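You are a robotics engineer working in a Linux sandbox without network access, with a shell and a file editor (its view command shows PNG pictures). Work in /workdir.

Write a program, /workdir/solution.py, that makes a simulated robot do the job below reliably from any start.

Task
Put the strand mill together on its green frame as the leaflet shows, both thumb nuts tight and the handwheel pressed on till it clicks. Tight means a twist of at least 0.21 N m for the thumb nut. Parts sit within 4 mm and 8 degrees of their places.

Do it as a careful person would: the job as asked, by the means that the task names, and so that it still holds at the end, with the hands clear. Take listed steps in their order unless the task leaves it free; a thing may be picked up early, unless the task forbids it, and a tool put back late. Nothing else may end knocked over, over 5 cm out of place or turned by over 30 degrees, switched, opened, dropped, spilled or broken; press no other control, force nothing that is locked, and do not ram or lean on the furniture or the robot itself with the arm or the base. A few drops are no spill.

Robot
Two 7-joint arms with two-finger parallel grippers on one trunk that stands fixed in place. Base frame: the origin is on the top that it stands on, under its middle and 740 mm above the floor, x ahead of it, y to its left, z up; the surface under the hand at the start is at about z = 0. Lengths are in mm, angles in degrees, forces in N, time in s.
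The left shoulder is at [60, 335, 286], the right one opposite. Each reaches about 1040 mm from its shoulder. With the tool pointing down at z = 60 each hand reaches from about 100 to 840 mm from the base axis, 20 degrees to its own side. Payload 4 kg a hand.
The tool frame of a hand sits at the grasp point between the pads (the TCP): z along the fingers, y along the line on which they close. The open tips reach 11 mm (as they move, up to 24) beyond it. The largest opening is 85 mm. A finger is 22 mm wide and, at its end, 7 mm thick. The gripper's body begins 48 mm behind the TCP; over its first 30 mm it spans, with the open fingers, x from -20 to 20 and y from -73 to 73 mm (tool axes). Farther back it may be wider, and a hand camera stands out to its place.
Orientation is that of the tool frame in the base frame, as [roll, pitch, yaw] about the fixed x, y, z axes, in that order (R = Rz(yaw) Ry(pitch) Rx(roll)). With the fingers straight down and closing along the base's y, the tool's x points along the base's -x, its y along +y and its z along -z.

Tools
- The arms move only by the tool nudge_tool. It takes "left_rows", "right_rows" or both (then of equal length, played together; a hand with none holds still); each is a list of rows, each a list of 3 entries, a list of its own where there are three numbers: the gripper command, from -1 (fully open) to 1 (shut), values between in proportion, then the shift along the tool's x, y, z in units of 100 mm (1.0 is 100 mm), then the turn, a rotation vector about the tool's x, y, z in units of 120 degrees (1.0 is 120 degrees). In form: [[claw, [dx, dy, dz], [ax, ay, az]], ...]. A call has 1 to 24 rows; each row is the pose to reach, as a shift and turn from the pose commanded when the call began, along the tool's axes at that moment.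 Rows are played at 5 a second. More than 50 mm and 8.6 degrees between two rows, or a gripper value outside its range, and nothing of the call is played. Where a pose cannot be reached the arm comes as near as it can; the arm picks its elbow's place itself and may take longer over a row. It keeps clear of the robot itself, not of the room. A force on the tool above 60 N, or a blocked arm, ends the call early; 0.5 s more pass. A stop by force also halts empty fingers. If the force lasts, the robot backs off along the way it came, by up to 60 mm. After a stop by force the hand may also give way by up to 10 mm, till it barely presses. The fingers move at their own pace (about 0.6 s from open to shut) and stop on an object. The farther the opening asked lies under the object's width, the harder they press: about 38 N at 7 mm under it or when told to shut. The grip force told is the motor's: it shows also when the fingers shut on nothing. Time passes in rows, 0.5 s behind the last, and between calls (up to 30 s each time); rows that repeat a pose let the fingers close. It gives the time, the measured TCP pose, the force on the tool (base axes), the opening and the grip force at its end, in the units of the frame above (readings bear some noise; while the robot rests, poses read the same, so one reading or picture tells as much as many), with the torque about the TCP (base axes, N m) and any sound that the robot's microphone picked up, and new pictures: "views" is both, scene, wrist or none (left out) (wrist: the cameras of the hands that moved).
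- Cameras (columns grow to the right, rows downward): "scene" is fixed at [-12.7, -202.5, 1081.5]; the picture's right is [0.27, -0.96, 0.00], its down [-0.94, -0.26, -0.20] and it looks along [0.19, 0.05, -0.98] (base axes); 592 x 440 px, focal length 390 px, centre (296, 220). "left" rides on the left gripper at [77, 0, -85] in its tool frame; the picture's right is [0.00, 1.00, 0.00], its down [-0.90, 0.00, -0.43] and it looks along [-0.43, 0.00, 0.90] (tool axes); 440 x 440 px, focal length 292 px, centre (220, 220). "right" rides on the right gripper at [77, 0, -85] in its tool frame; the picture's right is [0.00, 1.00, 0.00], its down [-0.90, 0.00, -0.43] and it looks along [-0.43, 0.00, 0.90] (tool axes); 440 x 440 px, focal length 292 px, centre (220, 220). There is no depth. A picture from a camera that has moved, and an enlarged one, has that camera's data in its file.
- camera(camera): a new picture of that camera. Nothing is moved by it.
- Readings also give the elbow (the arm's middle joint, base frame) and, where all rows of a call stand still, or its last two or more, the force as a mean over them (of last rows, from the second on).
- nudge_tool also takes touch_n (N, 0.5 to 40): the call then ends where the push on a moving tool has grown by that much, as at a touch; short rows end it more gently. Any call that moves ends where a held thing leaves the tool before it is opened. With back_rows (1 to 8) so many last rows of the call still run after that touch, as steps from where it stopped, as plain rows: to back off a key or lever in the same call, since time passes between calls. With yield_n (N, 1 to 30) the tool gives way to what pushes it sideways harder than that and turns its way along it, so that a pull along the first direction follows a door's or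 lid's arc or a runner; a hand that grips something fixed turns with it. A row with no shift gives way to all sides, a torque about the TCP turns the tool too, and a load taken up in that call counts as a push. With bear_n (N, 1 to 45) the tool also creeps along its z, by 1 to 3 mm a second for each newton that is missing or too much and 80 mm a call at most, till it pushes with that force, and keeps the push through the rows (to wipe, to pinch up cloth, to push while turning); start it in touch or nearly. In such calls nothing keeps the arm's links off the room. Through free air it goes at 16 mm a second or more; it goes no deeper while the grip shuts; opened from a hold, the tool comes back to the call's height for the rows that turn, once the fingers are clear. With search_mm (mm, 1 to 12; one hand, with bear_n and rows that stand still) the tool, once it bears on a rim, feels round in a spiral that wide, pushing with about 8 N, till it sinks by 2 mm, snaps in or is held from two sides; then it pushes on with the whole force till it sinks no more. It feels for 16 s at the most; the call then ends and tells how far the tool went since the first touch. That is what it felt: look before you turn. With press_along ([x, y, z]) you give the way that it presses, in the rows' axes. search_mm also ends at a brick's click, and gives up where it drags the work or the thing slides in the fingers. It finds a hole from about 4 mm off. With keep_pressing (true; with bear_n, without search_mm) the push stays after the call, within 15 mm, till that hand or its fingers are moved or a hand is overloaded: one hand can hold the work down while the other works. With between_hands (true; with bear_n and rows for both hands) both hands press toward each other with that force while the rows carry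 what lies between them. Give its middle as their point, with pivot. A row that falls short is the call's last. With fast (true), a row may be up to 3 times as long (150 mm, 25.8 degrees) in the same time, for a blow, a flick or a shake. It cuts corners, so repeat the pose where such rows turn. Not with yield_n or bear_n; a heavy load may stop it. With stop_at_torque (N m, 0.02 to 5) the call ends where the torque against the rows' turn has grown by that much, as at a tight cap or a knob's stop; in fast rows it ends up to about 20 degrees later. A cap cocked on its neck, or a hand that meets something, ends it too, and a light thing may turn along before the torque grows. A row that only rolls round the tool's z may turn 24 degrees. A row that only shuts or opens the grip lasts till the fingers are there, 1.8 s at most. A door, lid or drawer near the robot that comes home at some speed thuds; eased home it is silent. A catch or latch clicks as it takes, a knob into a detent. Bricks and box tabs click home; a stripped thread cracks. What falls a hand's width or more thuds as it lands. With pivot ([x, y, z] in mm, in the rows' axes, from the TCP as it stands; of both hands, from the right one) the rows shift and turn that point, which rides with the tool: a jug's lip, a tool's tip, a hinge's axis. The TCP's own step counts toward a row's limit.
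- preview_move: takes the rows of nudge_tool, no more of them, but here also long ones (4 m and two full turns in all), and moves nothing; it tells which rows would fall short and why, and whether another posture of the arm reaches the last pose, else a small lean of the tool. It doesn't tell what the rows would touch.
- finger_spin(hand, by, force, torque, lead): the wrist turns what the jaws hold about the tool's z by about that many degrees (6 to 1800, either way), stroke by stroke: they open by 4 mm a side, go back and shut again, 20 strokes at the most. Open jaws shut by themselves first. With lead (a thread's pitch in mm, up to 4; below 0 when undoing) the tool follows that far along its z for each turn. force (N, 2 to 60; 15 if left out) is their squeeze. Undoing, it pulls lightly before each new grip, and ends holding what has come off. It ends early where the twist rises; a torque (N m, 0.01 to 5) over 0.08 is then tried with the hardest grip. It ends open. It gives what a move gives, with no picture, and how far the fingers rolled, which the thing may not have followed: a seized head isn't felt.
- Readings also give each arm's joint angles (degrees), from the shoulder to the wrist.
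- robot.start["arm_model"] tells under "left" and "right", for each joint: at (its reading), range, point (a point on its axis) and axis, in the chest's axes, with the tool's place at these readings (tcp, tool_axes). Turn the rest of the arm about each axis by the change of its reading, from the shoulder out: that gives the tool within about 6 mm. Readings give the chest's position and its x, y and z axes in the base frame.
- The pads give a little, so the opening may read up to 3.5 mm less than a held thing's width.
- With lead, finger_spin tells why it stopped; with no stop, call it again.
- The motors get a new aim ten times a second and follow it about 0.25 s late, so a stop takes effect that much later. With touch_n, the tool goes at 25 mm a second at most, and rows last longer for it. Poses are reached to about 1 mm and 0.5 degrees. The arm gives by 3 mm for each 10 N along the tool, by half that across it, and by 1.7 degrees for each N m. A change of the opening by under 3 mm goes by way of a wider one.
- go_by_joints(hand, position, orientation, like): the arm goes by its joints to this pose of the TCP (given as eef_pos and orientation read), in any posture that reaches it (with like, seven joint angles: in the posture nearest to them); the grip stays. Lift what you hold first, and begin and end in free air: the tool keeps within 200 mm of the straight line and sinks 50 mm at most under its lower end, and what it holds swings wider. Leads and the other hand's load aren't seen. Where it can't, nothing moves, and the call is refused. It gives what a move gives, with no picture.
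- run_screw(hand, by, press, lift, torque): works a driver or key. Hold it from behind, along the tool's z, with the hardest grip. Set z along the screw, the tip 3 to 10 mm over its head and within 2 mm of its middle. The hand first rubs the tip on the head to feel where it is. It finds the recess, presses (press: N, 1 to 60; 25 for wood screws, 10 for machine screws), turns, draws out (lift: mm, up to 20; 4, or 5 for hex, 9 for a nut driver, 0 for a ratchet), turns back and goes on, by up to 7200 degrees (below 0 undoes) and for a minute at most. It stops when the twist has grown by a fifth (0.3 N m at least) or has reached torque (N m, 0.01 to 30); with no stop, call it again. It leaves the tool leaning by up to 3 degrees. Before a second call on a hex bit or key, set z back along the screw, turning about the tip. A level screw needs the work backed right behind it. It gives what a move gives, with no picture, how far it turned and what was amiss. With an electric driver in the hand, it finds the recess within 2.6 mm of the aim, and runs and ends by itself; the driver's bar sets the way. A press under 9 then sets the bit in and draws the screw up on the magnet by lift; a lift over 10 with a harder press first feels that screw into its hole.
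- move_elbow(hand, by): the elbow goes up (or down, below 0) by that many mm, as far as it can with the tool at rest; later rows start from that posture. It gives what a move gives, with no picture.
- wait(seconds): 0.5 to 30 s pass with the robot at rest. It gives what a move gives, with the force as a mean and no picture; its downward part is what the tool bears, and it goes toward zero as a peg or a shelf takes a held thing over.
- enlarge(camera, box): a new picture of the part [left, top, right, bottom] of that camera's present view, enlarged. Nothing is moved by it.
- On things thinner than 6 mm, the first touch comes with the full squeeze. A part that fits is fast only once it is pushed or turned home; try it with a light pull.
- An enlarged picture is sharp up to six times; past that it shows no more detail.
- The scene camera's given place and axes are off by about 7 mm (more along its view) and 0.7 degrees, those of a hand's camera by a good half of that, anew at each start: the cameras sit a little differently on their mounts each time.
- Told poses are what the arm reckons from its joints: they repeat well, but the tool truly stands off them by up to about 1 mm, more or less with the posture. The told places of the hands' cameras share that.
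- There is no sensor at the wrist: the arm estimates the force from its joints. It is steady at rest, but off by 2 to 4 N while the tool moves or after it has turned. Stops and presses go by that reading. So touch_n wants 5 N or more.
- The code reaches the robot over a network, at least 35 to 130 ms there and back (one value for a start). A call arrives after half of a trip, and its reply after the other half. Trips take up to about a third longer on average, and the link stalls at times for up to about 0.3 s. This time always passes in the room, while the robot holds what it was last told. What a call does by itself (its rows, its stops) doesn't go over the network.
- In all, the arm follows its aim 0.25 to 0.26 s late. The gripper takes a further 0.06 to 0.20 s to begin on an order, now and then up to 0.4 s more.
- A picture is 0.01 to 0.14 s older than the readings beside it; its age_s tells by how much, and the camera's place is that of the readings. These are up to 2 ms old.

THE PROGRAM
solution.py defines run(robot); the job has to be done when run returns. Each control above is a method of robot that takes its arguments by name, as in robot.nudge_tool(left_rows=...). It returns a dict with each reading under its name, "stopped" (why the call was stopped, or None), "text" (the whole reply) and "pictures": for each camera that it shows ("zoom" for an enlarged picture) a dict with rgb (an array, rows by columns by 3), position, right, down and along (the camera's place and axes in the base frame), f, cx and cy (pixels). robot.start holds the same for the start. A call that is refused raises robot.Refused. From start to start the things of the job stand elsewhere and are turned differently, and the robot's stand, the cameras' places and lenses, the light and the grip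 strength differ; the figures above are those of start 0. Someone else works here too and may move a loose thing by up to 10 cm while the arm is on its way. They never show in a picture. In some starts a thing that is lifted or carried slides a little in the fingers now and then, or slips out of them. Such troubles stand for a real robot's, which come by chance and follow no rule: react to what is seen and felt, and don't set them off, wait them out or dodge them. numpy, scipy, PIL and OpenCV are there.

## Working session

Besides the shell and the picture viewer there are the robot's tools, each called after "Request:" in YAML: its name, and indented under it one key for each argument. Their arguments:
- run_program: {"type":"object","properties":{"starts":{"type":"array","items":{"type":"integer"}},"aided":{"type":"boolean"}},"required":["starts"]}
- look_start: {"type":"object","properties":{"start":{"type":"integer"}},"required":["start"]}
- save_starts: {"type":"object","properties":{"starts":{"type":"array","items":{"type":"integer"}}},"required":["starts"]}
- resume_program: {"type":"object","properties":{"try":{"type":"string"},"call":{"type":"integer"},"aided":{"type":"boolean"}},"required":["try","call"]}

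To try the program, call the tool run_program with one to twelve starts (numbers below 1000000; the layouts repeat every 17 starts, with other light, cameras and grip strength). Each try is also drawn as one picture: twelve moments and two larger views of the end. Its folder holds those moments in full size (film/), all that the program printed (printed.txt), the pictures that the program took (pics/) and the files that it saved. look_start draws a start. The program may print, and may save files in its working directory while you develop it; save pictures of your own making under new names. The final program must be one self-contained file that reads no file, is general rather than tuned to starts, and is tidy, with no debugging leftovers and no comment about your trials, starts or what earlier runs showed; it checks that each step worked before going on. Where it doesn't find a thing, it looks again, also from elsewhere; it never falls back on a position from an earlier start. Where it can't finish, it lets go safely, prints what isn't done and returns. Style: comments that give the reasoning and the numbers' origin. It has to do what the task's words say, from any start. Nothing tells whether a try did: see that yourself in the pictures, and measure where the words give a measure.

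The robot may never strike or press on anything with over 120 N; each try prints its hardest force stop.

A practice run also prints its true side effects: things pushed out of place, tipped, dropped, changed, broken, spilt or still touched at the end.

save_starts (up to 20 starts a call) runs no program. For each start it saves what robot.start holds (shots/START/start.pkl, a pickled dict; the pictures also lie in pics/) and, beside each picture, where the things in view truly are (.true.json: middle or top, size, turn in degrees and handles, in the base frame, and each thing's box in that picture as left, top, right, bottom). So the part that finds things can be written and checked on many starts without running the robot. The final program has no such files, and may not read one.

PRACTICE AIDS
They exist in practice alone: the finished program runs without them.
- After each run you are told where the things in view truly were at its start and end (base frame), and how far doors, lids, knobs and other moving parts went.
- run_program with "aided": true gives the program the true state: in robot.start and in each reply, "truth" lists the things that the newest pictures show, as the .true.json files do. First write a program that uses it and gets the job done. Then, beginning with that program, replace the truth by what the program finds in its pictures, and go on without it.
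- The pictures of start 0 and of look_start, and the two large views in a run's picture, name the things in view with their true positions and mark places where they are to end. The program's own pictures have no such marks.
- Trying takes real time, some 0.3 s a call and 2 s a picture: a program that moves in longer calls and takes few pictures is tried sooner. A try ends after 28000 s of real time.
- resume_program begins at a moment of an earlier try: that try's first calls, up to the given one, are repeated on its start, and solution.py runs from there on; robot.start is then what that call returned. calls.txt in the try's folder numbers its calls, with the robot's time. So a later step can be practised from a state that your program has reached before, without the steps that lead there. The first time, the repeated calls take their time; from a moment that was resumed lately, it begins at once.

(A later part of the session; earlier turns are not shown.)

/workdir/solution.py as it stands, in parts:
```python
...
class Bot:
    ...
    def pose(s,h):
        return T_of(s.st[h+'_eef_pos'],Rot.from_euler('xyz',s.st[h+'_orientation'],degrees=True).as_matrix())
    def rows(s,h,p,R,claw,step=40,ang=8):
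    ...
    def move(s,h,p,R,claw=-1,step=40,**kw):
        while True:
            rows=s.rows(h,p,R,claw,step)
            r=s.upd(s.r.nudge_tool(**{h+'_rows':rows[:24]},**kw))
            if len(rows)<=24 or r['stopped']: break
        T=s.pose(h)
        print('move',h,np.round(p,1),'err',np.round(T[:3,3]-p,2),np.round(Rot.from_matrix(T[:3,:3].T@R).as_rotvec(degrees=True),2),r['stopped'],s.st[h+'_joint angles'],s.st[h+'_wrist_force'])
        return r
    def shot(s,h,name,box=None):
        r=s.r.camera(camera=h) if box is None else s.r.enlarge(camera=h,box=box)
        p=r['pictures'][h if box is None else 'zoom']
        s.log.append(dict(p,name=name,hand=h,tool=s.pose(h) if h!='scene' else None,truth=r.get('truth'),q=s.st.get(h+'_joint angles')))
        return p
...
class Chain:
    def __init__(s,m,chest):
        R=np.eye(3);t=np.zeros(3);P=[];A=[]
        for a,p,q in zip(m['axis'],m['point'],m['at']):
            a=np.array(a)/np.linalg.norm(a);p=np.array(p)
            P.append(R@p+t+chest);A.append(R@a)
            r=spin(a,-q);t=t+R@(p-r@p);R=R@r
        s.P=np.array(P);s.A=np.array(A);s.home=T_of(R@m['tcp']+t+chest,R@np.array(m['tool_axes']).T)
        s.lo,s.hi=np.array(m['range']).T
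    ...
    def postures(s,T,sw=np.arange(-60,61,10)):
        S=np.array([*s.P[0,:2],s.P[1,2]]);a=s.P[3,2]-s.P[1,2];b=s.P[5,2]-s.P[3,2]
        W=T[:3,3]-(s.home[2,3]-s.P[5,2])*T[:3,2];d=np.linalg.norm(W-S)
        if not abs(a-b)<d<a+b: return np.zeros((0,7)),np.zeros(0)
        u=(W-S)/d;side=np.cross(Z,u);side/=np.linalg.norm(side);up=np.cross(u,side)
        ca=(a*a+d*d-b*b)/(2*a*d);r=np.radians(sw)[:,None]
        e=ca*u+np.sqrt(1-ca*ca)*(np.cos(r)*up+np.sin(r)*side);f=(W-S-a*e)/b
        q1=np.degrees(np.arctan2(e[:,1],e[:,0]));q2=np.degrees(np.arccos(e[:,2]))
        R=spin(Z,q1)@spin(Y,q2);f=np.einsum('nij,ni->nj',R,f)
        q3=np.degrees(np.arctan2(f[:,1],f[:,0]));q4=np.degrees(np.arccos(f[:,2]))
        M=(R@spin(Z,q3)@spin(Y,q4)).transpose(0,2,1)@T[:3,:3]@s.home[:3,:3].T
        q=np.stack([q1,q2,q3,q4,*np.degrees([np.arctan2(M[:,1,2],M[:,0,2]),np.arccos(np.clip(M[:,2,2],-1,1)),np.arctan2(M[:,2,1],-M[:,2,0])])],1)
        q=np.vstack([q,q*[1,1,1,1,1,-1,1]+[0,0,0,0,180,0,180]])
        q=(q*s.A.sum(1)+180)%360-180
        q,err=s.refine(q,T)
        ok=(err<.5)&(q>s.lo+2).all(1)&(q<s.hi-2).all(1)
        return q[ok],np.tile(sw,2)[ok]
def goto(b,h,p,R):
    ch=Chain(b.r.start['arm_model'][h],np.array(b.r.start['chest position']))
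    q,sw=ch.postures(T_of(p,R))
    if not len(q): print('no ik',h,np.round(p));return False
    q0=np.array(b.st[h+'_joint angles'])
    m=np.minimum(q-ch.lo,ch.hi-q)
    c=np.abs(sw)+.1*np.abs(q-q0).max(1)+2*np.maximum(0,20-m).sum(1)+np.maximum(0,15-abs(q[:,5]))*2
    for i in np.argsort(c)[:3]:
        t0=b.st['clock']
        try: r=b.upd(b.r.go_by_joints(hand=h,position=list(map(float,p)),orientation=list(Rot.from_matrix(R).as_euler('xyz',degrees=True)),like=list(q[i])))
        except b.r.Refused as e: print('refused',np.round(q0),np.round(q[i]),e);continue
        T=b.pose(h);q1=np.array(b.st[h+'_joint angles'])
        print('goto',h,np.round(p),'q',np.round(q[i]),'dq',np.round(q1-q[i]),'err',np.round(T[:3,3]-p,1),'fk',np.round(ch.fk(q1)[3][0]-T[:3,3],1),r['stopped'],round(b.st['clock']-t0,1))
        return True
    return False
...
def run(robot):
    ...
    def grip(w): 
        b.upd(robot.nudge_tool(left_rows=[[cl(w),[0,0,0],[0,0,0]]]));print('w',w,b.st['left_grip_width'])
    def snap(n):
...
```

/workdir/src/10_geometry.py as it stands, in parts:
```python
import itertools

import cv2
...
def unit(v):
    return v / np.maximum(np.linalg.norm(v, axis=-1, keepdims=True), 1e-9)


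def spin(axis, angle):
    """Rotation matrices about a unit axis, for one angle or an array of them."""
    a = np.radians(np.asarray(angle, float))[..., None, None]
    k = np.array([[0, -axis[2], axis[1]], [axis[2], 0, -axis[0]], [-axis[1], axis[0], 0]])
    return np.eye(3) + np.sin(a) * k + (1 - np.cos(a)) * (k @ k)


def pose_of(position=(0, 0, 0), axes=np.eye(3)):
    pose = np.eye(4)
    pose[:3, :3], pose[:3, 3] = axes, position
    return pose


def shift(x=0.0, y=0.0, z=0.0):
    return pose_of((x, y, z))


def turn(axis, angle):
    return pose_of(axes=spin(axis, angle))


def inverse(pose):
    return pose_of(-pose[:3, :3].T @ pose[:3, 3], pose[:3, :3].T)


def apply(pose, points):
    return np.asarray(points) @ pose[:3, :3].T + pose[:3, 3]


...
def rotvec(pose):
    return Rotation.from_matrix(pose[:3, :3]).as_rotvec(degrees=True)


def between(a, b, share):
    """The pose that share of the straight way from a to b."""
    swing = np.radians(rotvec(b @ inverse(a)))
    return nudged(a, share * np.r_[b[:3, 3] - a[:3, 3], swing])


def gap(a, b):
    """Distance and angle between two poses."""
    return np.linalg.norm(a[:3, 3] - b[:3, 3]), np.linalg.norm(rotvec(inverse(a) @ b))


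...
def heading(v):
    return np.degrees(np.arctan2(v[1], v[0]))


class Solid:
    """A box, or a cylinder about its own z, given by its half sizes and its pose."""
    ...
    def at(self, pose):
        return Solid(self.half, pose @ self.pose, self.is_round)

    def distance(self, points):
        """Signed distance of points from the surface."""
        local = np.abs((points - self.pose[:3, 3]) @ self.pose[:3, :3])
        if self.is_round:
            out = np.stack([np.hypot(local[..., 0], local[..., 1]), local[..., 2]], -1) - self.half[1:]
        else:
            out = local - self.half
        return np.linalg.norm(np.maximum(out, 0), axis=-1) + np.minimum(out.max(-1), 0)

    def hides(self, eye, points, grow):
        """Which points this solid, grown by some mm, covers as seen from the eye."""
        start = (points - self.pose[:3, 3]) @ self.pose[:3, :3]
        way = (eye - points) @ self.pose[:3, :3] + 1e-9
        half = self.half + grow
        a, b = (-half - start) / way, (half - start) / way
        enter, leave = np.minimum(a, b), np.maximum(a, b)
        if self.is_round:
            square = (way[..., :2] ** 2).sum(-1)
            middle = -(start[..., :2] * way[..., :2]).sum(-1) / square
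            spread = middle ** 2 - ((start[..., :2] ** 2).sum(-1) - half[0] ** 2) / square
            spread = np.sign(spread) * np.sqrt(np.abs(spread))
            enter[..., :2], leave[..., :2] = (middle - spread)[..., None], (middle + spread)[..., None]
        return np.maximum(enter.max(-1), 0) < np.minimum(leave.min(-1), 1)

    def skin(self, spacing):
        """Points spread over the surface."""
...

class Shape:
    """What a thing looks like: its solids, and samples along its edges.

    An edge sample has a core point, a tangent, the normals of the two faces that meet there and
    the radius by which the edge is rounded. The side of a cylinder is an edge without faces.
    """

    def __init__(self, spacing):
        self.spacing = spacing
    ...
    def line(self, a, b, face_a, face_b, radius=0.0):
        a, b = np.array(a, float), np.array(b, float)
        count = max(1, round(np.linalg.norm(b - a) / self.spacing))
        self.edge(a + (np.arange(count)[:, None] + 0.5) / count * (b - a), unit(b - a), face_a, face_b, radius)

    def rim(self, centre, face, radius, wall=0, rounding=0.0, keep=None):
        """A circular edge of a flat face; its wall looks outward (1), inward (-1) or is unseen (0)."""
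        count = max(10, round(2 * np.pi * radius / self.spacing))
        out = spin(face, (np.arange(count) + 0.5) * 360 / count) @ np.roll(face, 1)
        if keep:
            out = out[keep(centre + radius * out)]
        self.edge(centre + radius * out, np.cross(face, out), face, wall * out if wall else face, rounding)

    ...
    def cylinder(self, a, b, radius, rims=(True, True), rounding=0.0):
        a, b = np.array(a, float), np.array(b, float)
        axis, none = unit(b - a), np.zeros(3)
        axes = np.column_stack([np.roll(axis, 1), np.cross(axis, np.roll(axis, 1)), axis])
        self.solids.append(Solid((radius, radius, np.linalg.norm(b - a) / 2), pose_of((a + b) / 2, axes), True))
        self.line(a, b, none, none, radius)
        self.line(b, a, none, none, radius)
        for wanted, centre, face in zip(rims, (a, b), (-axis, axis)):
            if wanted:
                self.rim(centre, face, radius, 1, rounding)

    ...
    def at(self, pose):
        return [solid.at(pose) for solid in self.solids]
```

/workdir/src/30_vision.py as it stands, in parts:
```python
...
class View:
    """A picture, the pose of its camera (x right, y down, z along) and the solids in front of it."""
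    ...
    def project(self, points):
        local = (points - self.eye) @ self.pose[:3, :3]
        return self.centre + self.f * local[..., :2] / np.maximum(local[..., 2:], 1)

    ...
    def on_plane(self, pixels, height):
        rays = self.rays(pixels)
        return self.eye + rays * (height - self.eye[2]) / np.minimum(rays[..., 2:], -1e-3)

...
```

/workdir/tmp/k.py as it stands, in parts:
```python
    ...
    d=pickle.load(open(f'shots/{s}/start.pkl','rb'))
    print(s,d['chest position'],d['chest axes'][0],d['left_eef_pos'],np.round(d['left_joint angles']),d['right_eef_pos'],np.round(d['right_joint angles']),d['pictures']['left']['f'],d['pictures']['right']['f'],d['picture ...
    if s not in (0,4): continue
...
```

View /workdir/tmp/m.png

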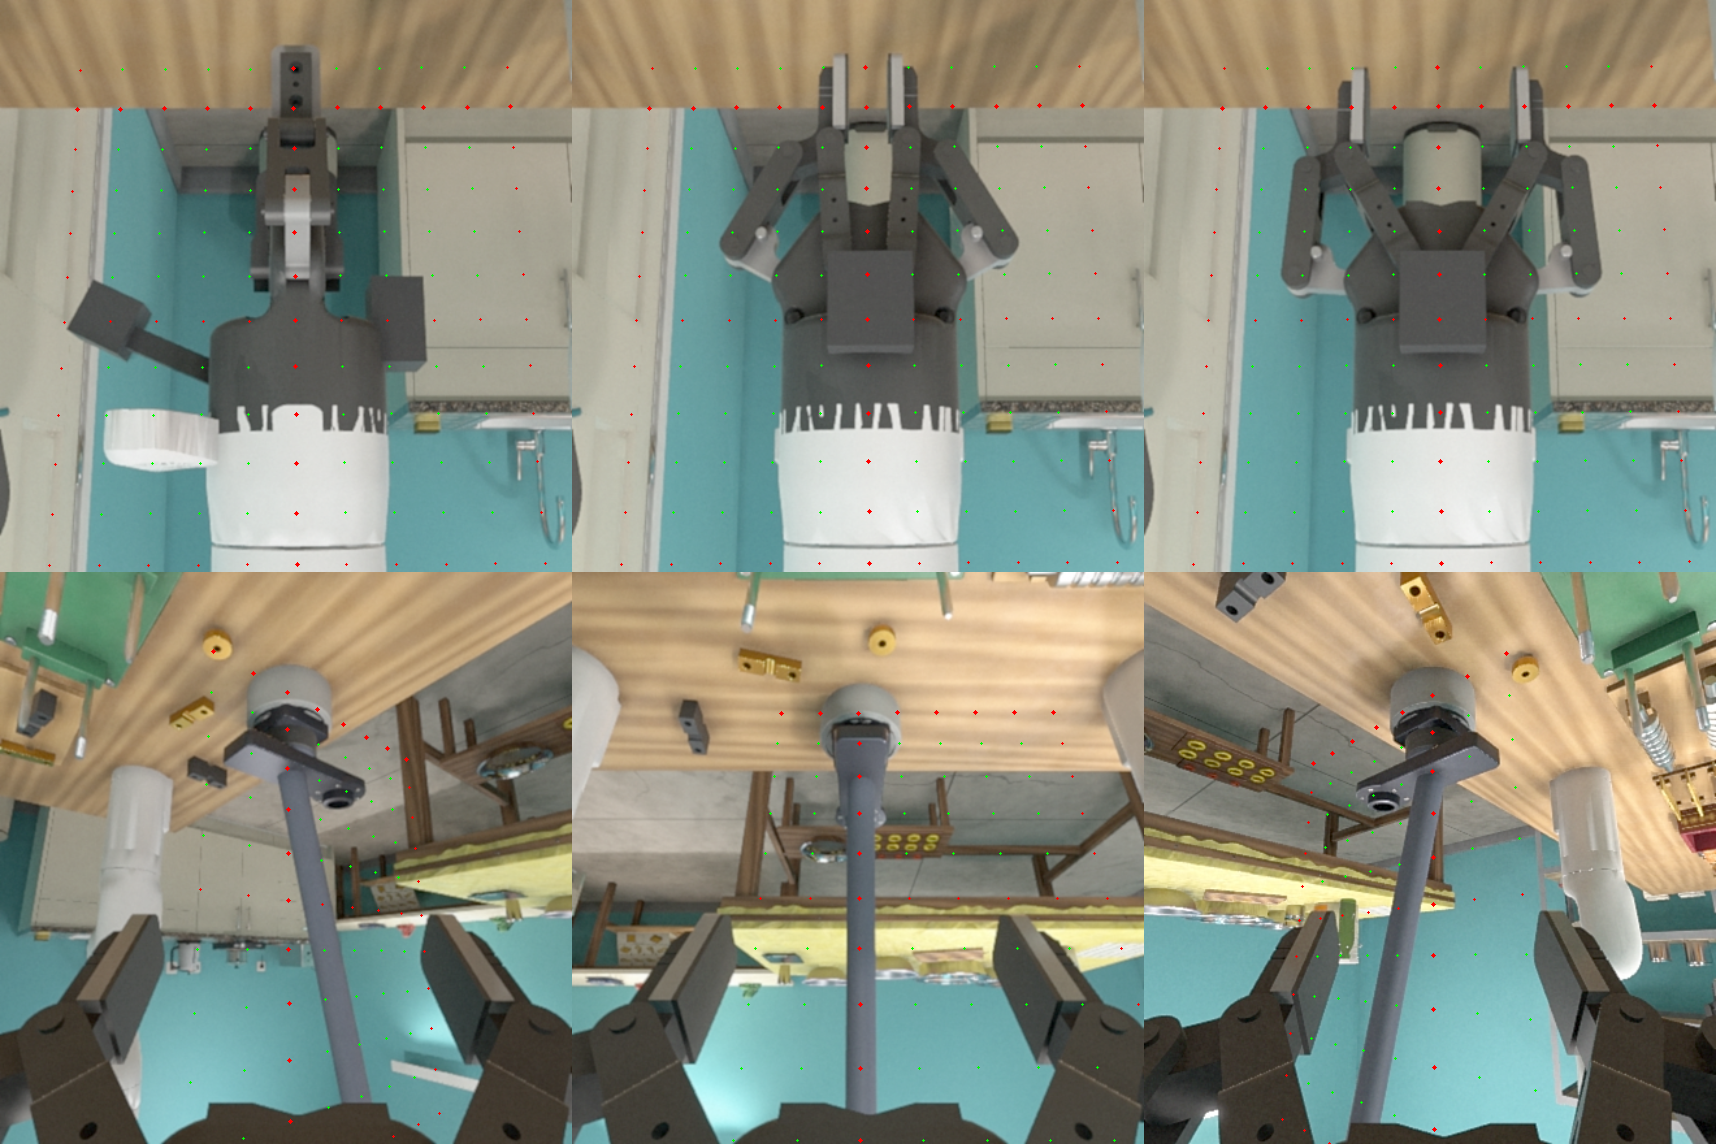

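```bash
cd /workdir; python3 - <<'E'
s=open('src/10_geometry.py').read()
a=s.index('    def distance(self, points):');b=s.index('    def hides(self')
s=s[:a]+'''    def grown(self, by):
        return Solid(self.half + by, self.pose, self.is_round)

'''+s[b:]
s=s.replace('''class Shape:''','''def cuboid(xs, ys, zs):
    """A box between these limits."""
    low, high = np.array([xs, ys, zs], float).T
    return Solid(np.abs(high - low) / 2, pose_of((low + high) / 2))


def axes_along(z, x_near):
    """Right-handed axes with this z, and x as near to x_near as it can be."""
    y = unit(np.cross(z, x_near))
    return np.column_stack([np.cross(y, unit(z)), y, unit(z)])


def rod(a, b, radius):
    """A cylinder from a to b."""
    a, b = np.array(a, float), np.array(b, float)
    axes = axes_along(b - a, np.eye(3)[np.abs(b - a).argmin()])
    return Solid((radius, radius, np.linalg.norm(b - a) / 2), pose_of((a + b) / 2, axes), True)


class Obstacles:
    """Many solids, stacked for quick distance queries."""

    def __init__(self, solids):
        self.centre = np.array([s.pose[:3, 3] for s in solids])
        self.axes = np.array([s.pose[:3, :3] for s in solids])
        self.half = np.array([s.half for s in solids])
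        self.is_round = np.array([s.is_round for s in solids])

    def distances(self, points, which=slice(None)):
        """Signed distance of each point (columns) from each solid (rows)."""
        local = np.abs((points - self.centre[which, None]) @ self.axes[which])
        is_round = self.is_round[which]
        local[is_round, :, 0] = np.hypot(local[is_round, :, 0], local[is_round, :, 1])
        local[is_round, :, 1] = 0
        out = local - self.half[which, None]
        return np.linalg.norm(np.maximum(out, 0), axis=2) + np.minimum(out.max(2), 0)

    def clearance(self, points, enough=30.0):
        """The least distance of any point from any solid, up to what is enough."""
        middle = points.mean(0, keepdims=True)
        near = self.distances(middle)[:, 0] < np.linalg.norm(points - middle, axis=1).max() + enough
        return self.distances(points, near).min(initial=enough)


class Shape:''')
s=s.replace('''        axes = np.column_stack([np.roll(axis, 1), np.cross(axis, np.roll(axis, 1)), axis])
        self.solids.append(Solid((radius, radius, np.linalg.norm(b - a) / 2), pose_of((a + b) / 2, axes), True))
''','''        self.solids.append(rod(a, b, radius))
''')
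s=s.replace('import itertools\n','import functools\nimport itertools\n')
open('src/10_geometry.py','w').write(s)
E
cat > src/20_things.py <<'E'
# ---------------------------------------------------------------------------
# The mill. Sizes are those of the kit, measured with the hand cameras. Each part
# has the axes that it has in the finished mill: x away from the robot, y along
# the rollers (the handwheel is at -y), z up.
# ---------------------------------------------------------------------------

POST_X, POST_Y = 24.0, 70.0     # the four posts stand at (+-POST_X, +-POST_Y)
POST_TOP = 120.0                # of the two threaded posts; the plain ones end at 107
PEDESTAL_TOP = 34.0
BEARING_HEIGHT, SPACER_HEIGHT, PLATE_THICKNESS, NUT_HEIGHT = 15.0, 31.0, 6.0, 15.0
LOWER_AXLE = PEDESTAL_TOP + BEARING_HEIGHT
UPPER_AXLE = LOWER_AXLE + SPACER_HEIGHT
PLATE_SEAT = UPPER_AXLE + BEARING_HEIGHT
BOARD_TOP = 10.0                # of the frame's base and of both wooden boards
BASE_SIZE = np.array([110.0, 198.5])


def frame_shape():
    """Origin: on the table under the middle."""
    shape = Shape(3.0)
    shape.box((0, 0, 5.4), (*BASE_SIZE, 9.2), 1.5)
    for side in (-1, 1):
        y = side * POST_Y
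        shape.box((0, y, 21.8), (70, 19.5, 23.6), 1.3, foot=False)
        for x, top, taper, tip in ((-side * POST_X, POST_TOP, 1, 3.0), (side * POST_X, 107.0, 6, 1.8)):
            shape.cylinder((x, y, PEDESTAL_TOP), (x, y, top - taper), 3.95, (False, False))
            shape.solids.append(rod((x, y, top - taper), (x, y, top), tip))
            shape.rim(np.array([x, y, top]), Z, tip)
        for x in (-45, 45):
            shape.rim(np.array([x, side * 90, 12.2]), Z, 4.05)      # bolt heads
    return shape


def block_shape(height, grooved):
    """A 66 x 18 block with two holes, and a half-round groove in the faces (+-1 in z) named."""
    shape, groove, top = Shape(1.6), 6.7, height / 2
    shape.solids.append(cuboid((-9, 9), (-9, 9), [face * (top - groove * (face in grooved)) for face in (-1, 1)]))
    for end in (-1, 1):
        shape.solids.append(cuboid((end * groove, end * 33), (-9, 9), (-top, top)))
        for face in (-1, 1):
            z, inner = face * top, end * groove * (face in grooved)
            shape.line((end * 33, face * 9, -top), (end * 33, face * 9, top), end * X, face * Y)
            shape.line((end * 33, -9, z), (end * 33, 9, z), end * X, face * Z)
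            shape.rim(np.array([end * POST_X, 0, z]), face * Z, 4.75)
            for side in (-1, 1):
                shape.line((end * 33, side * 9, z), (inner, side * 9, z), side * Y, face * Z)
            if face in grooved:
                shape.line((inner, -9, z), (inner, 9, z), face * Z, face * Z)
                shape.rim(np.array([0, end * 9, z]), end * Y, groove, -1, keep=lambda p: np.abs(p[:, 2]) < top - 0.5)
    return shape


def roller_shape(stub_end):
    """Eight ribs of 30 mm on a 12 mm axle that ends at y = 82 and -stub_end. Origin: amid the ribs."""
    shape = Shape(3.0)
    shape.cylinder((0, 59, 0), (0, 82, 0), 5.9, (False, True), 0.8)
    shape.cylinder((0, -stub_end, 0), (0, -59, 0), 5.9, (True, False), 0.8)
    shape.solids.append(rod((0, -59, 0), (0, 59, 0), 12))
    limits = [-59] + [15 * k + side * 3.4 for k in range(-3, 4) for side in (-1, 1)] + [59]
    for a, b in zip(limits[::2], limits[1::2]):
        shape.cylinder((0, a, 0), (0, b, 0), 15)
    return shape


def plate_shape():
    """Origin: the middle of the underside."""
    shape = Shape(2.5)
    shape.box((0, 0, PLATE_THICKNESS / 2), (66, 164, PLATE_THICKNESS))
    shape.box((0, 0, 17.5), (13.5, 49.5, 23), 2.0)      # the handle
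    for x, y in itertools.product((-POST_X, POST_X), (-POST_Y, POST_Y)):
        shape.rim(np.array([x, y, PLATE_THICKNESS]), Z, 4.8)
    return shape


def nut_shape():
    """A 28 mm head on a 16 mm boss. Origin: the middle of the top face."""
    shape = Shape(1.3)
    shape.cylinder((0, 0, -10.3), (0, 0, 0), 13.8, rounding=0.7)
    shape.cylinder((0, 0, -NUT_HEIGHT), (0, 0, -10.3), 8.2, (True, False))
    shape.rim(np.zeros(3), Z, 4.3)
    shape.rim(-NUT_HEIGHT * Z, -Z, 4.8)
    return shape


def wheel_shape():
    """A 56 x 16 disc with its bore towards +y and the crank low on the other side. Origin: its middle."""
    shape = Shape(2.0)
    shape.cylinder((0, -8, 0), (0, 8, 0), 28, rounding=1.0)
    shape.rim(7 * Y, Y, 6.4)
    shape.cylinder((0, -30, -18), (0, -16, -18), 5.9, (True, False), 1.5)
    return shape


class Kind:
    """A sort of part.

    colour: the class of pixels that proposes it. rests: (roll, pitch) in which it can lie.
    pinches: (point, closing direction, width) where two pads can hold it. twins: turns that leave it
    looking the same. axis: the direction about which any turn does.
    """

    def __init__(self, name, count, shape, colour, rests, pinches, twins=(), axis=None):
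        self.name, self.count, self.shape, self.colour = name, count, shape, colour
        self.rests, self.pinches, self.axis = rests, pinches, axis
        self.twins = [np.eye(4), *twins]
        self.skin = np.vstack([solid.skin(9.0) for solid in shape.solids])
        self.middle = (self.skin.min(0) + self.skin.max(0)) / 2
        self.radius = np.linalg.norm(self.skin - self.middle, axis=1).max()


def block_pinches():
    return [((x, 0, 0), Y, 18.0) for x in (0, -16, 16)] + [((0, 0, 0), X, 66.0)]


def roller_pinches():
    # The pads span two ribs when they are centred on a groove.
    return [((0, 0, 0), spin(Y, roll) @ X, 30.0) for roll in (0, -15, 15, -30, 30)]


LEANS = (0, -12, 12, -24, 24)   # a block may lie with one end up on a board or on the frame
FRAME = frame_shape()
BEARING = Kind("brass bearing block", 4, block_shape(BEARING_HEIGHT, (1,)), "brass",
               [(roll, lean) for roll in (0, 90, 180) for lean in LEANS],
               block_pinches() + [((x, 0, 0), Z, BEARING_HEIGHT) for x in (-16, 16)], [turn(Z, 180)])
SPACER = Kind("black spacer block", 2, block_shape(SPACER_HEIGHT, (-1, 1)), "black",
              [(roll, lean) for roll in (0, 90) for lean in LEANS] + [(0, 90)],
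              block_pinches() + [((0, 0, 0), Z, SPACER_HEIGHT)], [turn(axis, 180) for axis in (Z, X, Y)])
SILVER = Kind("silver roller", 1, roller_shape(100), "pale", [(0, 0)], roller_pinches(), axis=Y)
WHITE = Kind("white roller", 1, roller_shape(82), "pale", [(0, 0)], roller_pinches(), [turn(Z, 180)], axis=Y)
PLATE = Kind("top plate", 1, plate_shape(), "pale", [(0, 0)],
             [((0, 0, 18), X, 14.0), ((0, 0, 18), Y, 50.0)], [turn(Z, 180)])
NUT = Kind("thumb nut", 2, nut_shape(), "brass", [(roll, 0) for roll in (0, 22, 44, 67, 90, 155, 180)],
           [((0, 0, -5), spin(Z, yaw) @ X, 28.0) for yaw in range(0, 180, 20)], axis=Z)
WHEEL = Kind("handwheel", 1, wheel_shape(), "red", [(0, 0)],
             [((0, 0, 0), spin(Y, roll) @ X, 56.0) for roll in (0, -10, 10, -20, 20)], axis=Y)
KINDS = (BEARING, SPACER, SILVER, WHITE, PLATE, NUT, WHEEL)


E
cat > src/40_arm.py <<'E'
# ---------------------------------------------------------------------------
# The arms.
# ---------------------------------------------------------------------------

class Trouble(Exception):
    """A step did not go as planned; it may be tried again."""


FULL_OPENING = 85.0
PARKED = np.array([-60.0, 5, 0, 92, 0, 83, 0])      # hand 350 mm up, out to the arm's own side
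LINK_RADIUS = 50.0
# The robot's mast: foot, neck, bracket and the pole that leans back by 10 degrees.
MAST = [rod((0, 0, 0), (0, 0, 52), 53), cuboid((-38, 38), (-36, 36), (50, 115)),
        cuboid((-145, 60), (-28, 28), (108, 142)), rod((-15, 0, 140), (-165, 0, 1000), 22)]


def tip_reach(width):
    """How far the fingertips reach beyond the TCP: they swing on 57 mm links, from 11 to 24 mm."""
    return np.sqrt(57.0 ** 2 - (width / 2 - 6) ** 2) - 32.9


@functools.lru_cache(None)
def hand_solids(width):
    """The gripper with its camera at this opening, in tool axes."""
    tip, inner = tip_reach(width), width / 2
    solids = [cuboid((-13, 13), (-22, 22), (-70, -47)), cuboid((-13, 13), (-44, 44), (-100, -62)),
              rod((0, 0, -97), (0, 0, -200), 41), cuboid((-59, -33), (-20, 20), (-123, -79)),
              Solid((15, 18, 14), shift(85, 0, -99) @ turn(Y, -26)), cuboid((35, 85), (-45, 45), (-162, -112))]
    for side in (-1, 1):
        solids += [cuboid((-11, 11), (side * inner, side * (inner + 7.5)), (tip - 38, tip)),
                   cuboid((-8, 8), (side * (inner + 7), side * (inner + 13.5)), (tip - 38, tip - 5)),
                   cuboid((-19.5, 19.5), (side * 7, side * 20), (-88, -57))]
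        knuckle, elbow = (0, side * (inner + 8), tip - 36), (0, side * (inner + 31), tip - 46)
        for a, b, half_x in (((0, side * 13, -77), knuckle, 17), (knuckle, elbow, 13), (elbow, (0, side * 65, tip - 92), 13)):
            a, b = np.array(a), np.array(b)
            solids.append(Solid((half_x, 7, np.linalg.norm(b - a) / 2 + 6), pose_of((a + b) / 2, axes_along(b - a, X))))
    return solids


@functools.lru_cache(None)
def hand_skin(width):
    """Points on the hand; close enough near the fingers that no 8 mm post slips between them."""
    return np.vstack([s.skin(8.0 if s.pose[2, 3] > -75 else 20.0) for s in hand_solids(width)])


def pointing_down(yaw):
    """Tool axes with the fingers straight down and the camera out towards this heading."""
    return axes_along(-Z, spin(Z, yaw) @ X)


class Chain:
    """The kinematics of one arm, from the robot's own arm model wound back to zero readings."""

    def __init__(self, model, chest):
        pose, points, axes = chest, [], []
        for axis, point, reading in zip(model["axis"], np.array(model["point"]), model["at"]):
            axis = unit(np.array(axis))
            points.append(apply(pose, point))
            axes.append(pose[:3, :3] @ axis)
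            pose = pose @ pose_of(point) @ turn(axis, -reading) @ pose_of(-point)
        self.points, self.axes = np.array(points), np.array(axes)
        self.tool = pose @ pose_of(model["tcp"], Rotation.from_matrix(np.transpose(model["tool_axes"])).as_matrix())
        self.low, self.high = np.transpose(model["range"])
        self.shoulder = np.r_[self.points[0, :2], self.points[1, 2]]

    def forward(self, joints):
        """For each row of joint angles: the joints' points and axes, and the tool's pose."""
        joints = np.atleast_2d(joints)
        poses, points, axes = np.tile(np.eye(4), (len(joints), 1, 1)), [], []
        for point, axis, angles in zip(self.points, self.axes, joints.T):
            points.append(poses[:, :3, :3] @ point + poses[:, :3, 3])
            axes.append(poses[:, :3, :3] @ axis)
            poses[:, :3, :3] = poses[:, :3, :3] @ spin(axis, angles)
            poses[:, :3, 3] = points[-1] - poses[:, :3, :3] @ point
        return np.stack(points, 1), np.stack(axes, 1), poses @ self.tool

    def follow(self, joints, target):
        """The nearest postures that put the tool at the target, and which of them got there."""
        for _ in range(4):
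            points, axes, tool = self.forward(joints)
            # 300 mm of shift weigh as much as a radian of turn.
            miss = np.hstack([(target[:3, 3] - tool[:, :3, 3]) / 300,
                              Rotation.from_matrix(target[:3, :3] @ tool[:, :3, :3].swapaxes(1, 2)).as_rotvec()])
            rates = np.concatenate([np.cross(axes, tool[:, None, :3, 3] - points) / 300, axes], 2)
            step = rates @ np.linalg.solve(rates.swapaxes(1, 2) @ rates + 1e-4 * np.eye(6), miss[..., None])
            joints = joints + np.degrees(step[..., 0])
        return joints, np.linalg.norm(miss, axis=1) < 1 / 300

    def spare(self, joints):
        """Degrees left to the nearer end of each joint."""
        return np.minimum(joints - self.low, self.high - joints)

    def postures(self, target):
        """Elbow-up postures for a tool pose, with the elbow swung to either side and the wrist either way over."""
        upper, fore, hand = np.diff(np.r_[self.points[[1, 3, 5], 2], self.tool[2, 3]])
        wrist = target[:3, 3] - hand * target[:3, 2] - self.shoulder
        span = np.linalg.norm(wrist)
        if not 235 < span < upper + fore - 8:     # the elbow folds to 145 degrees, and is kept from stretching
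            return np.zeros((0, 7))
        axes = axes_along(wrist, Z)
        lift = np.degrees(np.arccos((upper ** 2 + span ** 2 - fore ** 2) / (2 * upper * span)))
        elbow = spin(Z, np.arange(-48, 49, 12)) @ spin(Y, lift) @ Z @ axes.T

        def bearings(v):
            return np.degrees(np.arctan2(v[:, 1], v[:, 0])), np.degrees(np.arccos(np.clip(v[:, 2], -1, 1)))

        q1, q2 = bearings(elbow)
        arm = spin(Z, q1) @ spin(Y, q2)
        q3, q4 = bearings(np.einsum("nij,ni->nj", arm, (wrist - upper * elbow) / fore))
        rest = (arm @ spin(Z, q3) @ spin(Y, q4)).swapaxes(1, 2) @ target[:3, :3] @ self.tool[:3, :3].T
        q5, q6 = bearings(rest[:, :, 2])
        joints = np.column_stack([q1, q2, q3, q4, q5, q6, bearings(rest[:, 2] * [-1, 1, 1])[0]])
        joints = np.vstack([joints, joints * [1, 1, 1, 1, 1, -1, 1] + [0, 0, 0, 0, 180, 0, 180]])
        joints, there = self.follow((joints * np.sign(self.axes.sum(1)) + 180) % 360 - 180, target)
        return joints[there & (self.spare(joints).min(1) > 2)]

    def links(self, joints):
        """Points along the middle of the arm, from half way up the upper arm to the hand's root."""
        shoulder, elbow, wrist, flange = self.forward(joints)[0][0, [1, 3, 5, 6]]
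        return np.vstack([np.linspace((shoulder + elbow) / 2, elbow, 5), np.linspace(elbow, wrist, 8),
                          np.linspace(wrist, (wrist + 2 * flange) / 3, 4)])


class Arm:
    """One arm with its gripper and camera. Poses given to it are those of the tool in the base frame."""

    def __init__(self, robot, name, readings):
        self.robot, self.name, self.readings = robot, name, readings
        chest = pose_of(readings["chest position"], Rotation.from_matrix(np.transpose(readings["chest axes"])).as_matrix())
        self.chain = Chain(readings["arm_model"][name], chest)
        self.lens = View(readings["pictures"][name])
        self.camera = inverse(self.pose) @ self.lens.told
        self.mount = np.eye(4)      # how the camera truly sits, against what is told
        self.aim = self.pose        # rows count from the commanded pose, so that is kept track of
        self.opening = FULL_OPENING
        self.held = None            # the part in the fingers ...
        self.hold = None            # ... and its pose in tool axes

    def read(self, what):
        return np.array(self.readings[f"{self.name}_{what}"], float)

    @property
    def pose(self):
        return pose_of(self.read("eef_pos"), Rotation.from_euler("xyz", self.read("orientation"), degrees=True).as_matrix())

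    @property
    def joints(self):
        return self.read("joint angles")

    @property
    def width(self):
        return float(self.read("grip_width"))

    def column(self):
        """The arm's fixed foot, up to over the shoulder."""
        return rod(self.chain.shoulder * [1, 1, 0], self.chain.shoulder + 50 * Z, LINK_RADIUS)

    def solids(self):
        joints = self.chain.forward(self.joints)[0][0, [1, 3, 5, 6]]
        links = [rod(a - 40 * unit(b - a), b + 40 * unit(b - a), LINK_RADIUS) for a, b in zip(joints, joints[1:])]
        return [self.column(), *links, rod((0, 0, 25), (0, 0, -170), 100).at(self.pose)]

    def play(self, targets, **options):
        """One row for each target pose. Gives the robot's reply."""
        steps = [inverse(self.aim) @ target for target in targets]
        claw = 1 - 2 * self.opening / FULL_OPENING
        rows = [[claw, (step[:3, 3] / 100).tolist(), (rotvec(step) / 120).tolist()] for step in steps]
        try:
            reply = self.robot.nudge_tool(**{f"{self.name}_rows": rows}, **options)
        except self.robot.Refused as refusal:
            raise Trouble(f"a move was refused: {refusal}") from None
        self.readings.update(reply)
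        way = targets[-1][:3, 3] - self.aim[:3, 3]
        if "row's line" in (reply["stopped"] or "") and way @ way > 1:
            self.aim = between(self.aim, targets[-1], (self.pose[:3, 3] - self.aim[:3, 3]) @ way / (way @ way))
        elif reply["stopped"] or "bear_n" in options or gap(self.pose, targets[-1])[0] > 6:
            self.aim = self.pose
        else:
            self.aim = targets[-1]
        return reply

    def slide(self, target, step=25.0, **options):
        """Go straight to the target by so many mm a row. Gives the reason if it stopped on the way."""
        distance, angle = gap(self.aim, target)
        count = int(np.ceil(max(distance / step, angle / 6, 1)))
        targets = [between(self.aim, target, (k + 1) / count) for k in range(count)]
        for first in range(0, count, 24):
            stopped = self.play(targets[first:first + 24], **options)["stopped"]
            if stopped:
                return stopped
        return None

    def swing(self, joints):
        """Go by the joints to this posture. Gives the reason if it stopped on the way."""
        target = self.chain.forward(joints)[2][0]
        orientation = Rotation.from_matrix(target[:3, :3]).as_euler("xyz", degrees=True)
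        try:
            reply = self.robot.go_by_joints(hand=self.name, position=target[:3, 3].tolist(),
                                            orientation=orientation.tolist(), like=joints.tolist())
        except self.robot.Refused as refusal:
            raise Trouble(f"a joint move was refused: {refusal}") from None
        self.readings.update(reply)
        self.aim = self.pose if reply["stopped"] or gap(self.pose, target)[0] > 3 else target
        return reply["stopped"]

    def open_to(self, width):
        self.opening = float(np.clip(width, 0, FULL_OPENING))
        self.play([self.aim] * 2)

    def look(self, point=None, size=None):
        """A picture by the hand's camera; enlarged to so many mm round a point if one is given."""
        side = self.lens.rgb.shape[0]
        half = side / 2
        if point is not None:
            self.lens.pose = self.pose @ self.camera @ self.mount
            depth = max(apply(inverse(self.lens.pose), point)[2], 30)
            half = np.clip(self.lens.f * size / depth / 2, side / 12, half)       # sharp up to six times
        if half < side / 2:
            middle = np.clip(self.lens.project(point), half, side - half)
            box = [int(round(v)) for v in (*(middle - half), *(middle + half))]
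            picture = self.robot.enlarge(camera=self.name, box=box)["pictures"]["zoom"]
        else:
            picture = self.robot.camera(camera=self.name)["pictures"][self.name]
        fingers = [s.at(self.pose) for s in hand_solids(round(self.width)) if s.pose[2, 3] > -85]
        return View(picture, self.mount, fingers)

    def eyeing(self, point, distance, yaw, lean):
        """The tool pose that has the camera look at a point from this heading, leaning so far from upright."""
        out = spin(Z, yaw) @ X
        along = spin(np.cross(Z, out), lean) @ -Z
        right = pointing_down(yaw)[:, 1]
        return pose_of(point - distance * along, axes_along(along, right)) @ inverse(self.camera)


E
cat > dev/collect.py <<'E'
import pickle
def run(robot):
    rd=dict(robot.start);arms={n:Arm(robot,n,rd) for n in ('left','right')}
    log=[]
    truth=robot.camera(camera='scene')['truth']
    def keep(a,v,name):
        log.append(dict(name=name,hand=a.name,rgb=v.rgb,f=v.f,cx=v.centre[0]+.5,cy=v.centre[1]+.5,position=v.told[:3,3],right=v.told[:3,0],down=v.told[:3,1],along=v.told[:3,2],tool=a.pose,w=a.width,joints={n:b.joints for n,b in arms.items()}))
    def go(a,T):
        q=a.chain.postures(T);q=q[q[:,5]>0]
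        if not len(q): print('no ik');return False
        c=abs(q[:,2])*.3+abs(q[:,4])*.5+2*np.maximum(0,15-a.chain.spare(q)).sum(1)
        try: a.swing(q[c.argmin()])
        except Trouble as e: print(e);return False
        return True
    for a in arms.values():
        a.slide(shift(z=80)@a.aim)
        try: a.swing(PARKED)
        except Trouble as e:
            print(e);a.swing((a.joints+PARKED)/2);a.swing(PARKED)
    r=robot.camera(camera='scene');truth=truth+r['truth']
    sv=View(r['pictures']['scene'])
    wheel=[t for t in truth if 'wheel' in t['name']][0]
    greens=[]
    for a,sg in ((arms['left'],1),(arms['right'],-1)):
        for k,(x,y,yaw) in enumerate([(260,120,0),(280,470 if sg>0 else 330,0),(60,150,-60)]):
            if not go(a,a.eyeing(np.array([x,sg*y,0.]),560,sg*yaw,0 if k<2 else 12) if k<2 else a.eyeing(np.array([x,sg*y,0.]),560,0,22)): continue
            r=robot.camera(camera=a.name);v=View(r['pictures'][a.name]);keep(a,v,'over');truth=truth+r['truth']
            c=v.smooth;g=((c[...,1]>c[...,0]*1.15)&(c[...,1]>c[...,2]*1.1)&(c[...,1]>30))
            P=v.on_plane(np.argwhere(g)[:,::-1],10);greens.append(P[(P[:,0]>130)&(P[:,0]<400)&(P[:,1]>-300)])
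            for t in r['truth']:
                if 'size' in t and any(w in t['name'] for w in ('block','nut','plate','grooved','wheel')) and 'board' not in t['name']:
                    c=np.array(t['centre'])
                    if np.hypot(*(c-[x,sg*y,0])[:2])<(230 if k<2 else 150):
                        keep(a,a.look(c,max(t['size'])+60),t['name']);log[-1]['truth']=t
        a.swing(PARKED)
    F=np.median(np.vstack(greens),0);F[2]=45;print(F)
    for a in arms.values():
        out=heading(F-a.chain.shoulder)
        for yaw in (-140,-50,50,140):
            for lean in (20,10,30,0,40):
                if go(a,a.eyeing(F,320,out+yaw,lean)): keep(a,a.look(F,270),'cal');break
        a.swing((a.joints+PARKED)/2-[0,10,0,10,0,0,0]);a.swing(PARKED)
    seen={(t['name'],tuple(t['centre'])):t for t in truth if 'centre' in t}
    pickle.dump(dict(log=log,truth=list(seen.values()),F=F),open('log.pkl','wb'))
E
cat src/*.py dev/collect.py > solution.py
```

```text
(no output)
```

Request:
run_program:
  starts: [6,9,10,13]
  aided: true

```text
start 6: the program crashed; ended at 62 s after 29 calls; force stops 0; side effects: none; picture: runs/006_start6/film.png
truly, at the start (base frame, mm): brass bearing block middle [416.0, 654.0, 8.0], turned 119.0 degrees; black spacer block middle [106.0, 519.0, 26.0], turned 57.0 degrees; brass bearing block middle [95.0, 600.0, 18.0], turned -50.0 degrees; brass bearing block middle [151.0, 303.0, 8.0], turned 126.0 degrees; black spacer block middle [202.0, 364.0, 23.0], turned -110.0 degrees; brass bearing block middle [172.0, 664.0, 18.0], turned -50.0 degrees; top plate middle [374.0, 335.0, 15.0], turned -96.0 degrees; silver grooved roller middle [145.0, 67.0, 32.0], turned 3.0 degrees; white grooved roller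 middle [212.0, 76.0, 32.0], turned -3.0 degrees; thumb nut middle [357.0, 522.0, 8.0], turned -42.0 degrees; thumb nut middle [453.0, 175.0, 8.0], turned -107.0 degrees; red handwheel middle [289.0, -13.0, 38.0], turned -180.0 degrees; roller board middle [220.0, 66.0, 17.0], turned -90.0 degrees; gold divider middle [327.0, -175.0, 22.0], turned -90.0 degrees; gold divider middle [291.0, -175.0, 22.0], turned -90.0 degrees; gold divider middle [255.0, -175.0, 22.0], turned -90.0 degrees
truly, at the end (base frame, mm): brass bearing block middle [416.0, 654.0, 8.0], turned 119.0 degrees; black spacer block middle [106.0, 519.0, 26.0], turned 57.0 degrees; brass bearing block middle [95.0, 600.0, 18.0], turned -50.0 degrees; brass bearing block middle [151.0, 303.0, 8.0], turned 126.0 degrees; black spacer block middle [202.0, 364.0, 23.0], turned -110.0 degrees; brass bearing block middle [172.0, 664.0, 18.0], turned -50.0 degrees; top plate middle [374.0, 335.0, 15.0], turned -96.0 degrees; silver grooved roller middle [145.0, 67.0, 32.0], turned 3.0 degrees; white grooved roller middle [212.0, 76.0, 32.0], turned -3.0 degrees; thumb nut middle [453.0, 175.0, 8.0], turned -107.0 degrees; red handwheel middle [289.0, -13.0, 38.0], turned -180.0 degrees; block board middle [178.0, 578.0, 5.0], turned -50.0 degrees; gold divider middle [219.0, -175.0, 22.0], turned -90.0 degrees; gold divider middle [255.0, -175.0, 22.0], turned -90.0 degrees; gold divider middle [291.0, -175.0, 22.0], turned -90.0 degrees; gold divider middle [327.0, -175.0, 22.0], turned -90.0 degrees
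a joint move was refused: it found no way there; nothing moved
a joint move was refused: it found no way there; nothing moved
a joint move was refused: it found no way there; nothing moved
Traceback (most recent call last):
  File "solution.py", line 716, in run
    a.swing(PARKED)
    ~~~~~~~^^^^^^^^
  File "solution.py", line 648, in swing
    raise Trouble(f"a joint move was refused: {refusal}") from None
<run_path>.Trouble: a joint move was refused: it found no way there; nothing moved

start 9: the program ran to its end; ended at 141 s after 47 calls; force stops 0; side effects: none; picture: runs/006_start9/film.png
truly, at the start (base frame, mm): brass bearing block middle [139.0, -20.0, 8.0], turned 103.0 degrees; black spacer block middle [126.0, 183.0, 16.0], turned 135.0 degrees; brass bearing block middle [263.0, 270.0, 18.0], turned -98.0 degrees; brass bearing block middle [207.0, 357.0, 8.0], turned 129.0 degrees; black spacer block middle [310.0, -51.0, 26.0], turned -86.0 degrees; brass bearing block middle [362.0, 256.0, 18.0], turned -98.0 degrees; top plate middle [130.0, -149.0, 15.0], turned 74.0 degrees; silver grooved roller middle [230.0, -280.0, 32.0], turned 1.0 degrees; white grooved roller middle [298.0, -273.0, 32.0], turned -6.0 degrees; thumb nut middle [223.0, 94.0, 11.0], turned -1.0 degrees; thumb nut middle [446.0, -286.0, 8.0], turned -155.0 degrees; red handwheel middle [371.0, -366.0, 38.0], turned 178.0 degrees; mill leaflet middle [606.0, -72.0, 133.0], turned -86.0 degrees; block board middle [303.0, 193.0, 5.0], turned -98.0 degrees; roller board middle [305.0, -284.0, 17.0], turned -92.0 degrees
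truly, at the end (base frame, mm): brass bearing block middle [139.0, -20.0, 8.0], turned 103.0 degrees; black spacer block middle [126.0, 183.0, 16.0], turned 135.0 degrees; brass bearing block middle [263.0, 270.0, 18.0], turned -98.0 degrees; brass bearing block middle [207.0, 357.0, 8.0], turned 129.0 degrees; black spacer block middle [310.0, -51.0, 26.0], turned -86.0 degrees; brass bearing block middle [362.0, 256.0, 18.0], turned -98.0 degrees; top plate middle [130.0, -149.0, 15.0], turned 74.0 degrees; silver grooved roller middle [230.0, -280.0, 32.0], turned 1.0 degrees; white grooved roller middle [298.0, -273.0, 32.0], turned -6.0 degrees; thumb nut middle [223.0, 94.0, 11.0], turned -1.0 degrees; thumb nut middle [446.0, -286.0, 8.0], turned -155.0 degrees; red handwheel middle [371.0, -366.0, 38.0], turned 178.0 degrees; gold divider middle [219.0, -525.0, 22.0], turned -90.0 degrees; gold divider middle [255.0, -525.0, 22.0], turned -90.0 degrees; gold divider middle [291.0, -525.0, 22.0], turned -90.0 degrees; gold divider middle [327.0, -525.0, 22.0], turned -90.0 degrees
a joint move was refused: it found no way there; nothing moved
a joint move was refused: it found no way there; nothing moved
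[264.5693847  -35.15956758  45.        ]

start 10: the program ran to its end; ended at 136 s after 49 calls; force stops 0; side effects: none; picture: runs/006_start10/film.png
truly, at the start (base frame, mm): brass bearing block middle [137.0, 137.0, 8.0], turned 84.0 degrees; black spacer block middle [445.0, 469.0, 16.0], turned 77.0 degrees; brass bearing block middle [244.0, 401.0, 18.0], turned -88.0 degrees; brass bearing block middle [376.0, 233.0, 17.0], turned 130.0 degrees; black spacer block middle [217.0, 492.0, 16.0], turned -46.0 degrees; brass bearing block middle [344.0, 405.0, 18.0], turned -88.0 degrees; top plate middle [404.0, 63.0, 15.0], turned -94.0 degrees; silver grooved roller middle [137.0, -154.0, 32.0], turned 12.0 degrees; white grooved roller middle [202.0, -135.0, 32.0], turned 6.0 degrees; thumb nut middle [267.0, 218.0, 14.0], turned 0.0 degrees; thumb nut middle [392.0, -234.0, 8.0], turned -64.0 degrees; red handwheel middle [291.0, -211.0, 38.0], turned -171.0 degrees; mill leaflet middle [601.0, 188.0, 133.0], turned -93.0 degrees; roller board middle [211.0, -143.0, 17.0], turned -81.0 degrees; block board middle [296.0, 333.0, 5.0], turned -88.0 degrees
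truly, at the end (base frame, mm): brass bearing block middle [137.0, 137.0, 8.0], turned 84.0 degrees; black spacer block middle [445.0, 469.0, 16.0], turned 77.0 degrees; brass bearing block middle [244.0, 401.0, 18.0], turned -88.0 degrees; brass bearing block middle [376.0, 233.0, 17.0], turned 130.0 degrees; black spacer block middle [217.0, 492.0, 16.0], turned -46.0 degrees; brass bearing block middle [344.0, 405.0, 18.0], turned -88.0 degrees; top plate middle [404.0, 63.0, 15.0], turned -94.0 degrees; silver grooved roller middle [137.0, -154.0, 32.0], turned 12.0 degrees; white grooved roller middle [202.0, -135.0, 32.0], turned 6.0 degrees; thumb nut middle [267.0, 218.0, 14.0], turned 0.0 degrees; thumb nut middle [392.0, -234.0, 8.0], turned -64.0 degrees; red handwheel middle [291.0, -211.0, 38.0], turned -171.0 degrees; red gift box middle [305.0, -605.0, 26.0], turned -90.0 degrees; orange laddu middle [240.0, -764.0, 23.0], turned 90.0 degrees; orange laddu middle [313.0, -764.0, 23.0], turned -129.0 degrees; square steel tray middle [313.0, -837.0, 6.0], turned -90.0 degrees
a joint move was refused: it found no way there; nothing moved
a joint move was refused: it found no way there; nothing moved
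[271.31924039 108.45478314  45.        ]

start 13: the program ran to its end; ended at 142 s after 46 calls; force stops 0; side effects: none; picture: runs/006_start13/film.png
truly, at the start (base frame, mm): brass bearing block middle [443.0, 270.0, 8.0], turned 125.0 degrees; black spacer block middle [105.0, -3.0, 16.0], turned -149.0 degrees; brass bearing block middle [207.0, 265.0, 18.0], turned -90.0 degrees; brass bearing block middle [305.0, 76.0, 9.0], turned 115.0 degrees; black spacer block middle [51.0, 151.0, 16.0], turned 15.0 degrees; brass bearing block middle [307.0, 265.0, 18.0], turned -90.0 degrees; top plate middle [375.0, -20.0, 15.0], turned -84.0 degrees; silver grooved roller middle [192.0, -298.0, 32.0], turned 6.0 degrees; white grooved roller middle [258.0, -286.0, 32.0], turned 0.0 degrees; thumb nut middle [414.0, -191.0, 8.0], turned -163.0 degrees; thumb nut middle [68.0, -187.0, 8.0], turned -57.0 degrees; red handwheel middle [339.0, -371.0, 38.0], turned -177.0 degrees; second light switch rocker middle [685.0, 237.0, 503.0], turned to 7.0 degrees (shut -7.0, open 7.0); mill leaflet middle [565.0, -8.0, 133.0], turned -86.0 degrees; light switch rocker middle [685.0, 264.0, 503.0], turned to 7.0 degrees (shut -7.0, open 7.0); block board middle [257.0, 195.0, 5.0], turned -90.0 degrees
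truly, at the end (base frame, mm): brass bearing block middle [443.0, 270.0, 8.0], turned 125.0 degrees; black spacer block middle [105.0, -3.0, 16.0], turned -149.0 degrees; brass bearing block middle [207.0, 265.0, 18.0], turned -90.0 degrees; brass bearing block middle [305.0, 76.0, 9.0], turned 115.0 degrees; black spacer block middle [51.0, 151.0, 16.0], turned 15.0 degrees; brass bearing block middle [307.0, 265.0, 18.0], turned -90.0 degrees; top plate middle [375.0, -20.0, 15.0], turned -84.0 degrees; silver grooved roller middle [192.0, -298.0, 32.0], turned 6.0 degrees; white grooved roller middle [258.0, -286.0, 32.0], turned 0.0 degrees; thumb nut middle [414.0, -191.0, 8.0], turned -163.0 degrees; thumb nut middle [68.0, -187.0, 8.0], turned -57.0 degrees; red handwheel middle [339.0, -371.0, 38.0], turned -177.0 degrees; gold divider middle [241.0, -525.0, 22.0], turned -90.0 degrees; gold divider middle [205.0, -525.0, 22.0], turned -90.0 degrees; gold divider middle [277.0, -525.0, 22.0], turned -90.0 degrees; gold divider middle [169.0, -525.0, 22.0], turned -90.0 degrees
truly, parts that move: second light switch rocker turns from -7 (shut) to 7 (open) degrees: 7 at the start, 7 to 7 on the way, 7 at the end; light switch rocker turns from -7 (shut) to 7 (open) degrees: 7 at the start, 7 to 7 on the way, 7 at the end
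a joint move was refused: it found no way there; nothing moved
a joint move was refused: it found no way there; nothing moved
[224.3521564  -41.87884491  45.        ]
```

```bash
cd /workdir; ls runs; df -h . | tail -1
```

```text
002_start6
003_start4
004_start4
005_start4
006_start10
006_start13
006_start6
006_start9
/dev/vda        252G  1.6G   80G   2% /
```

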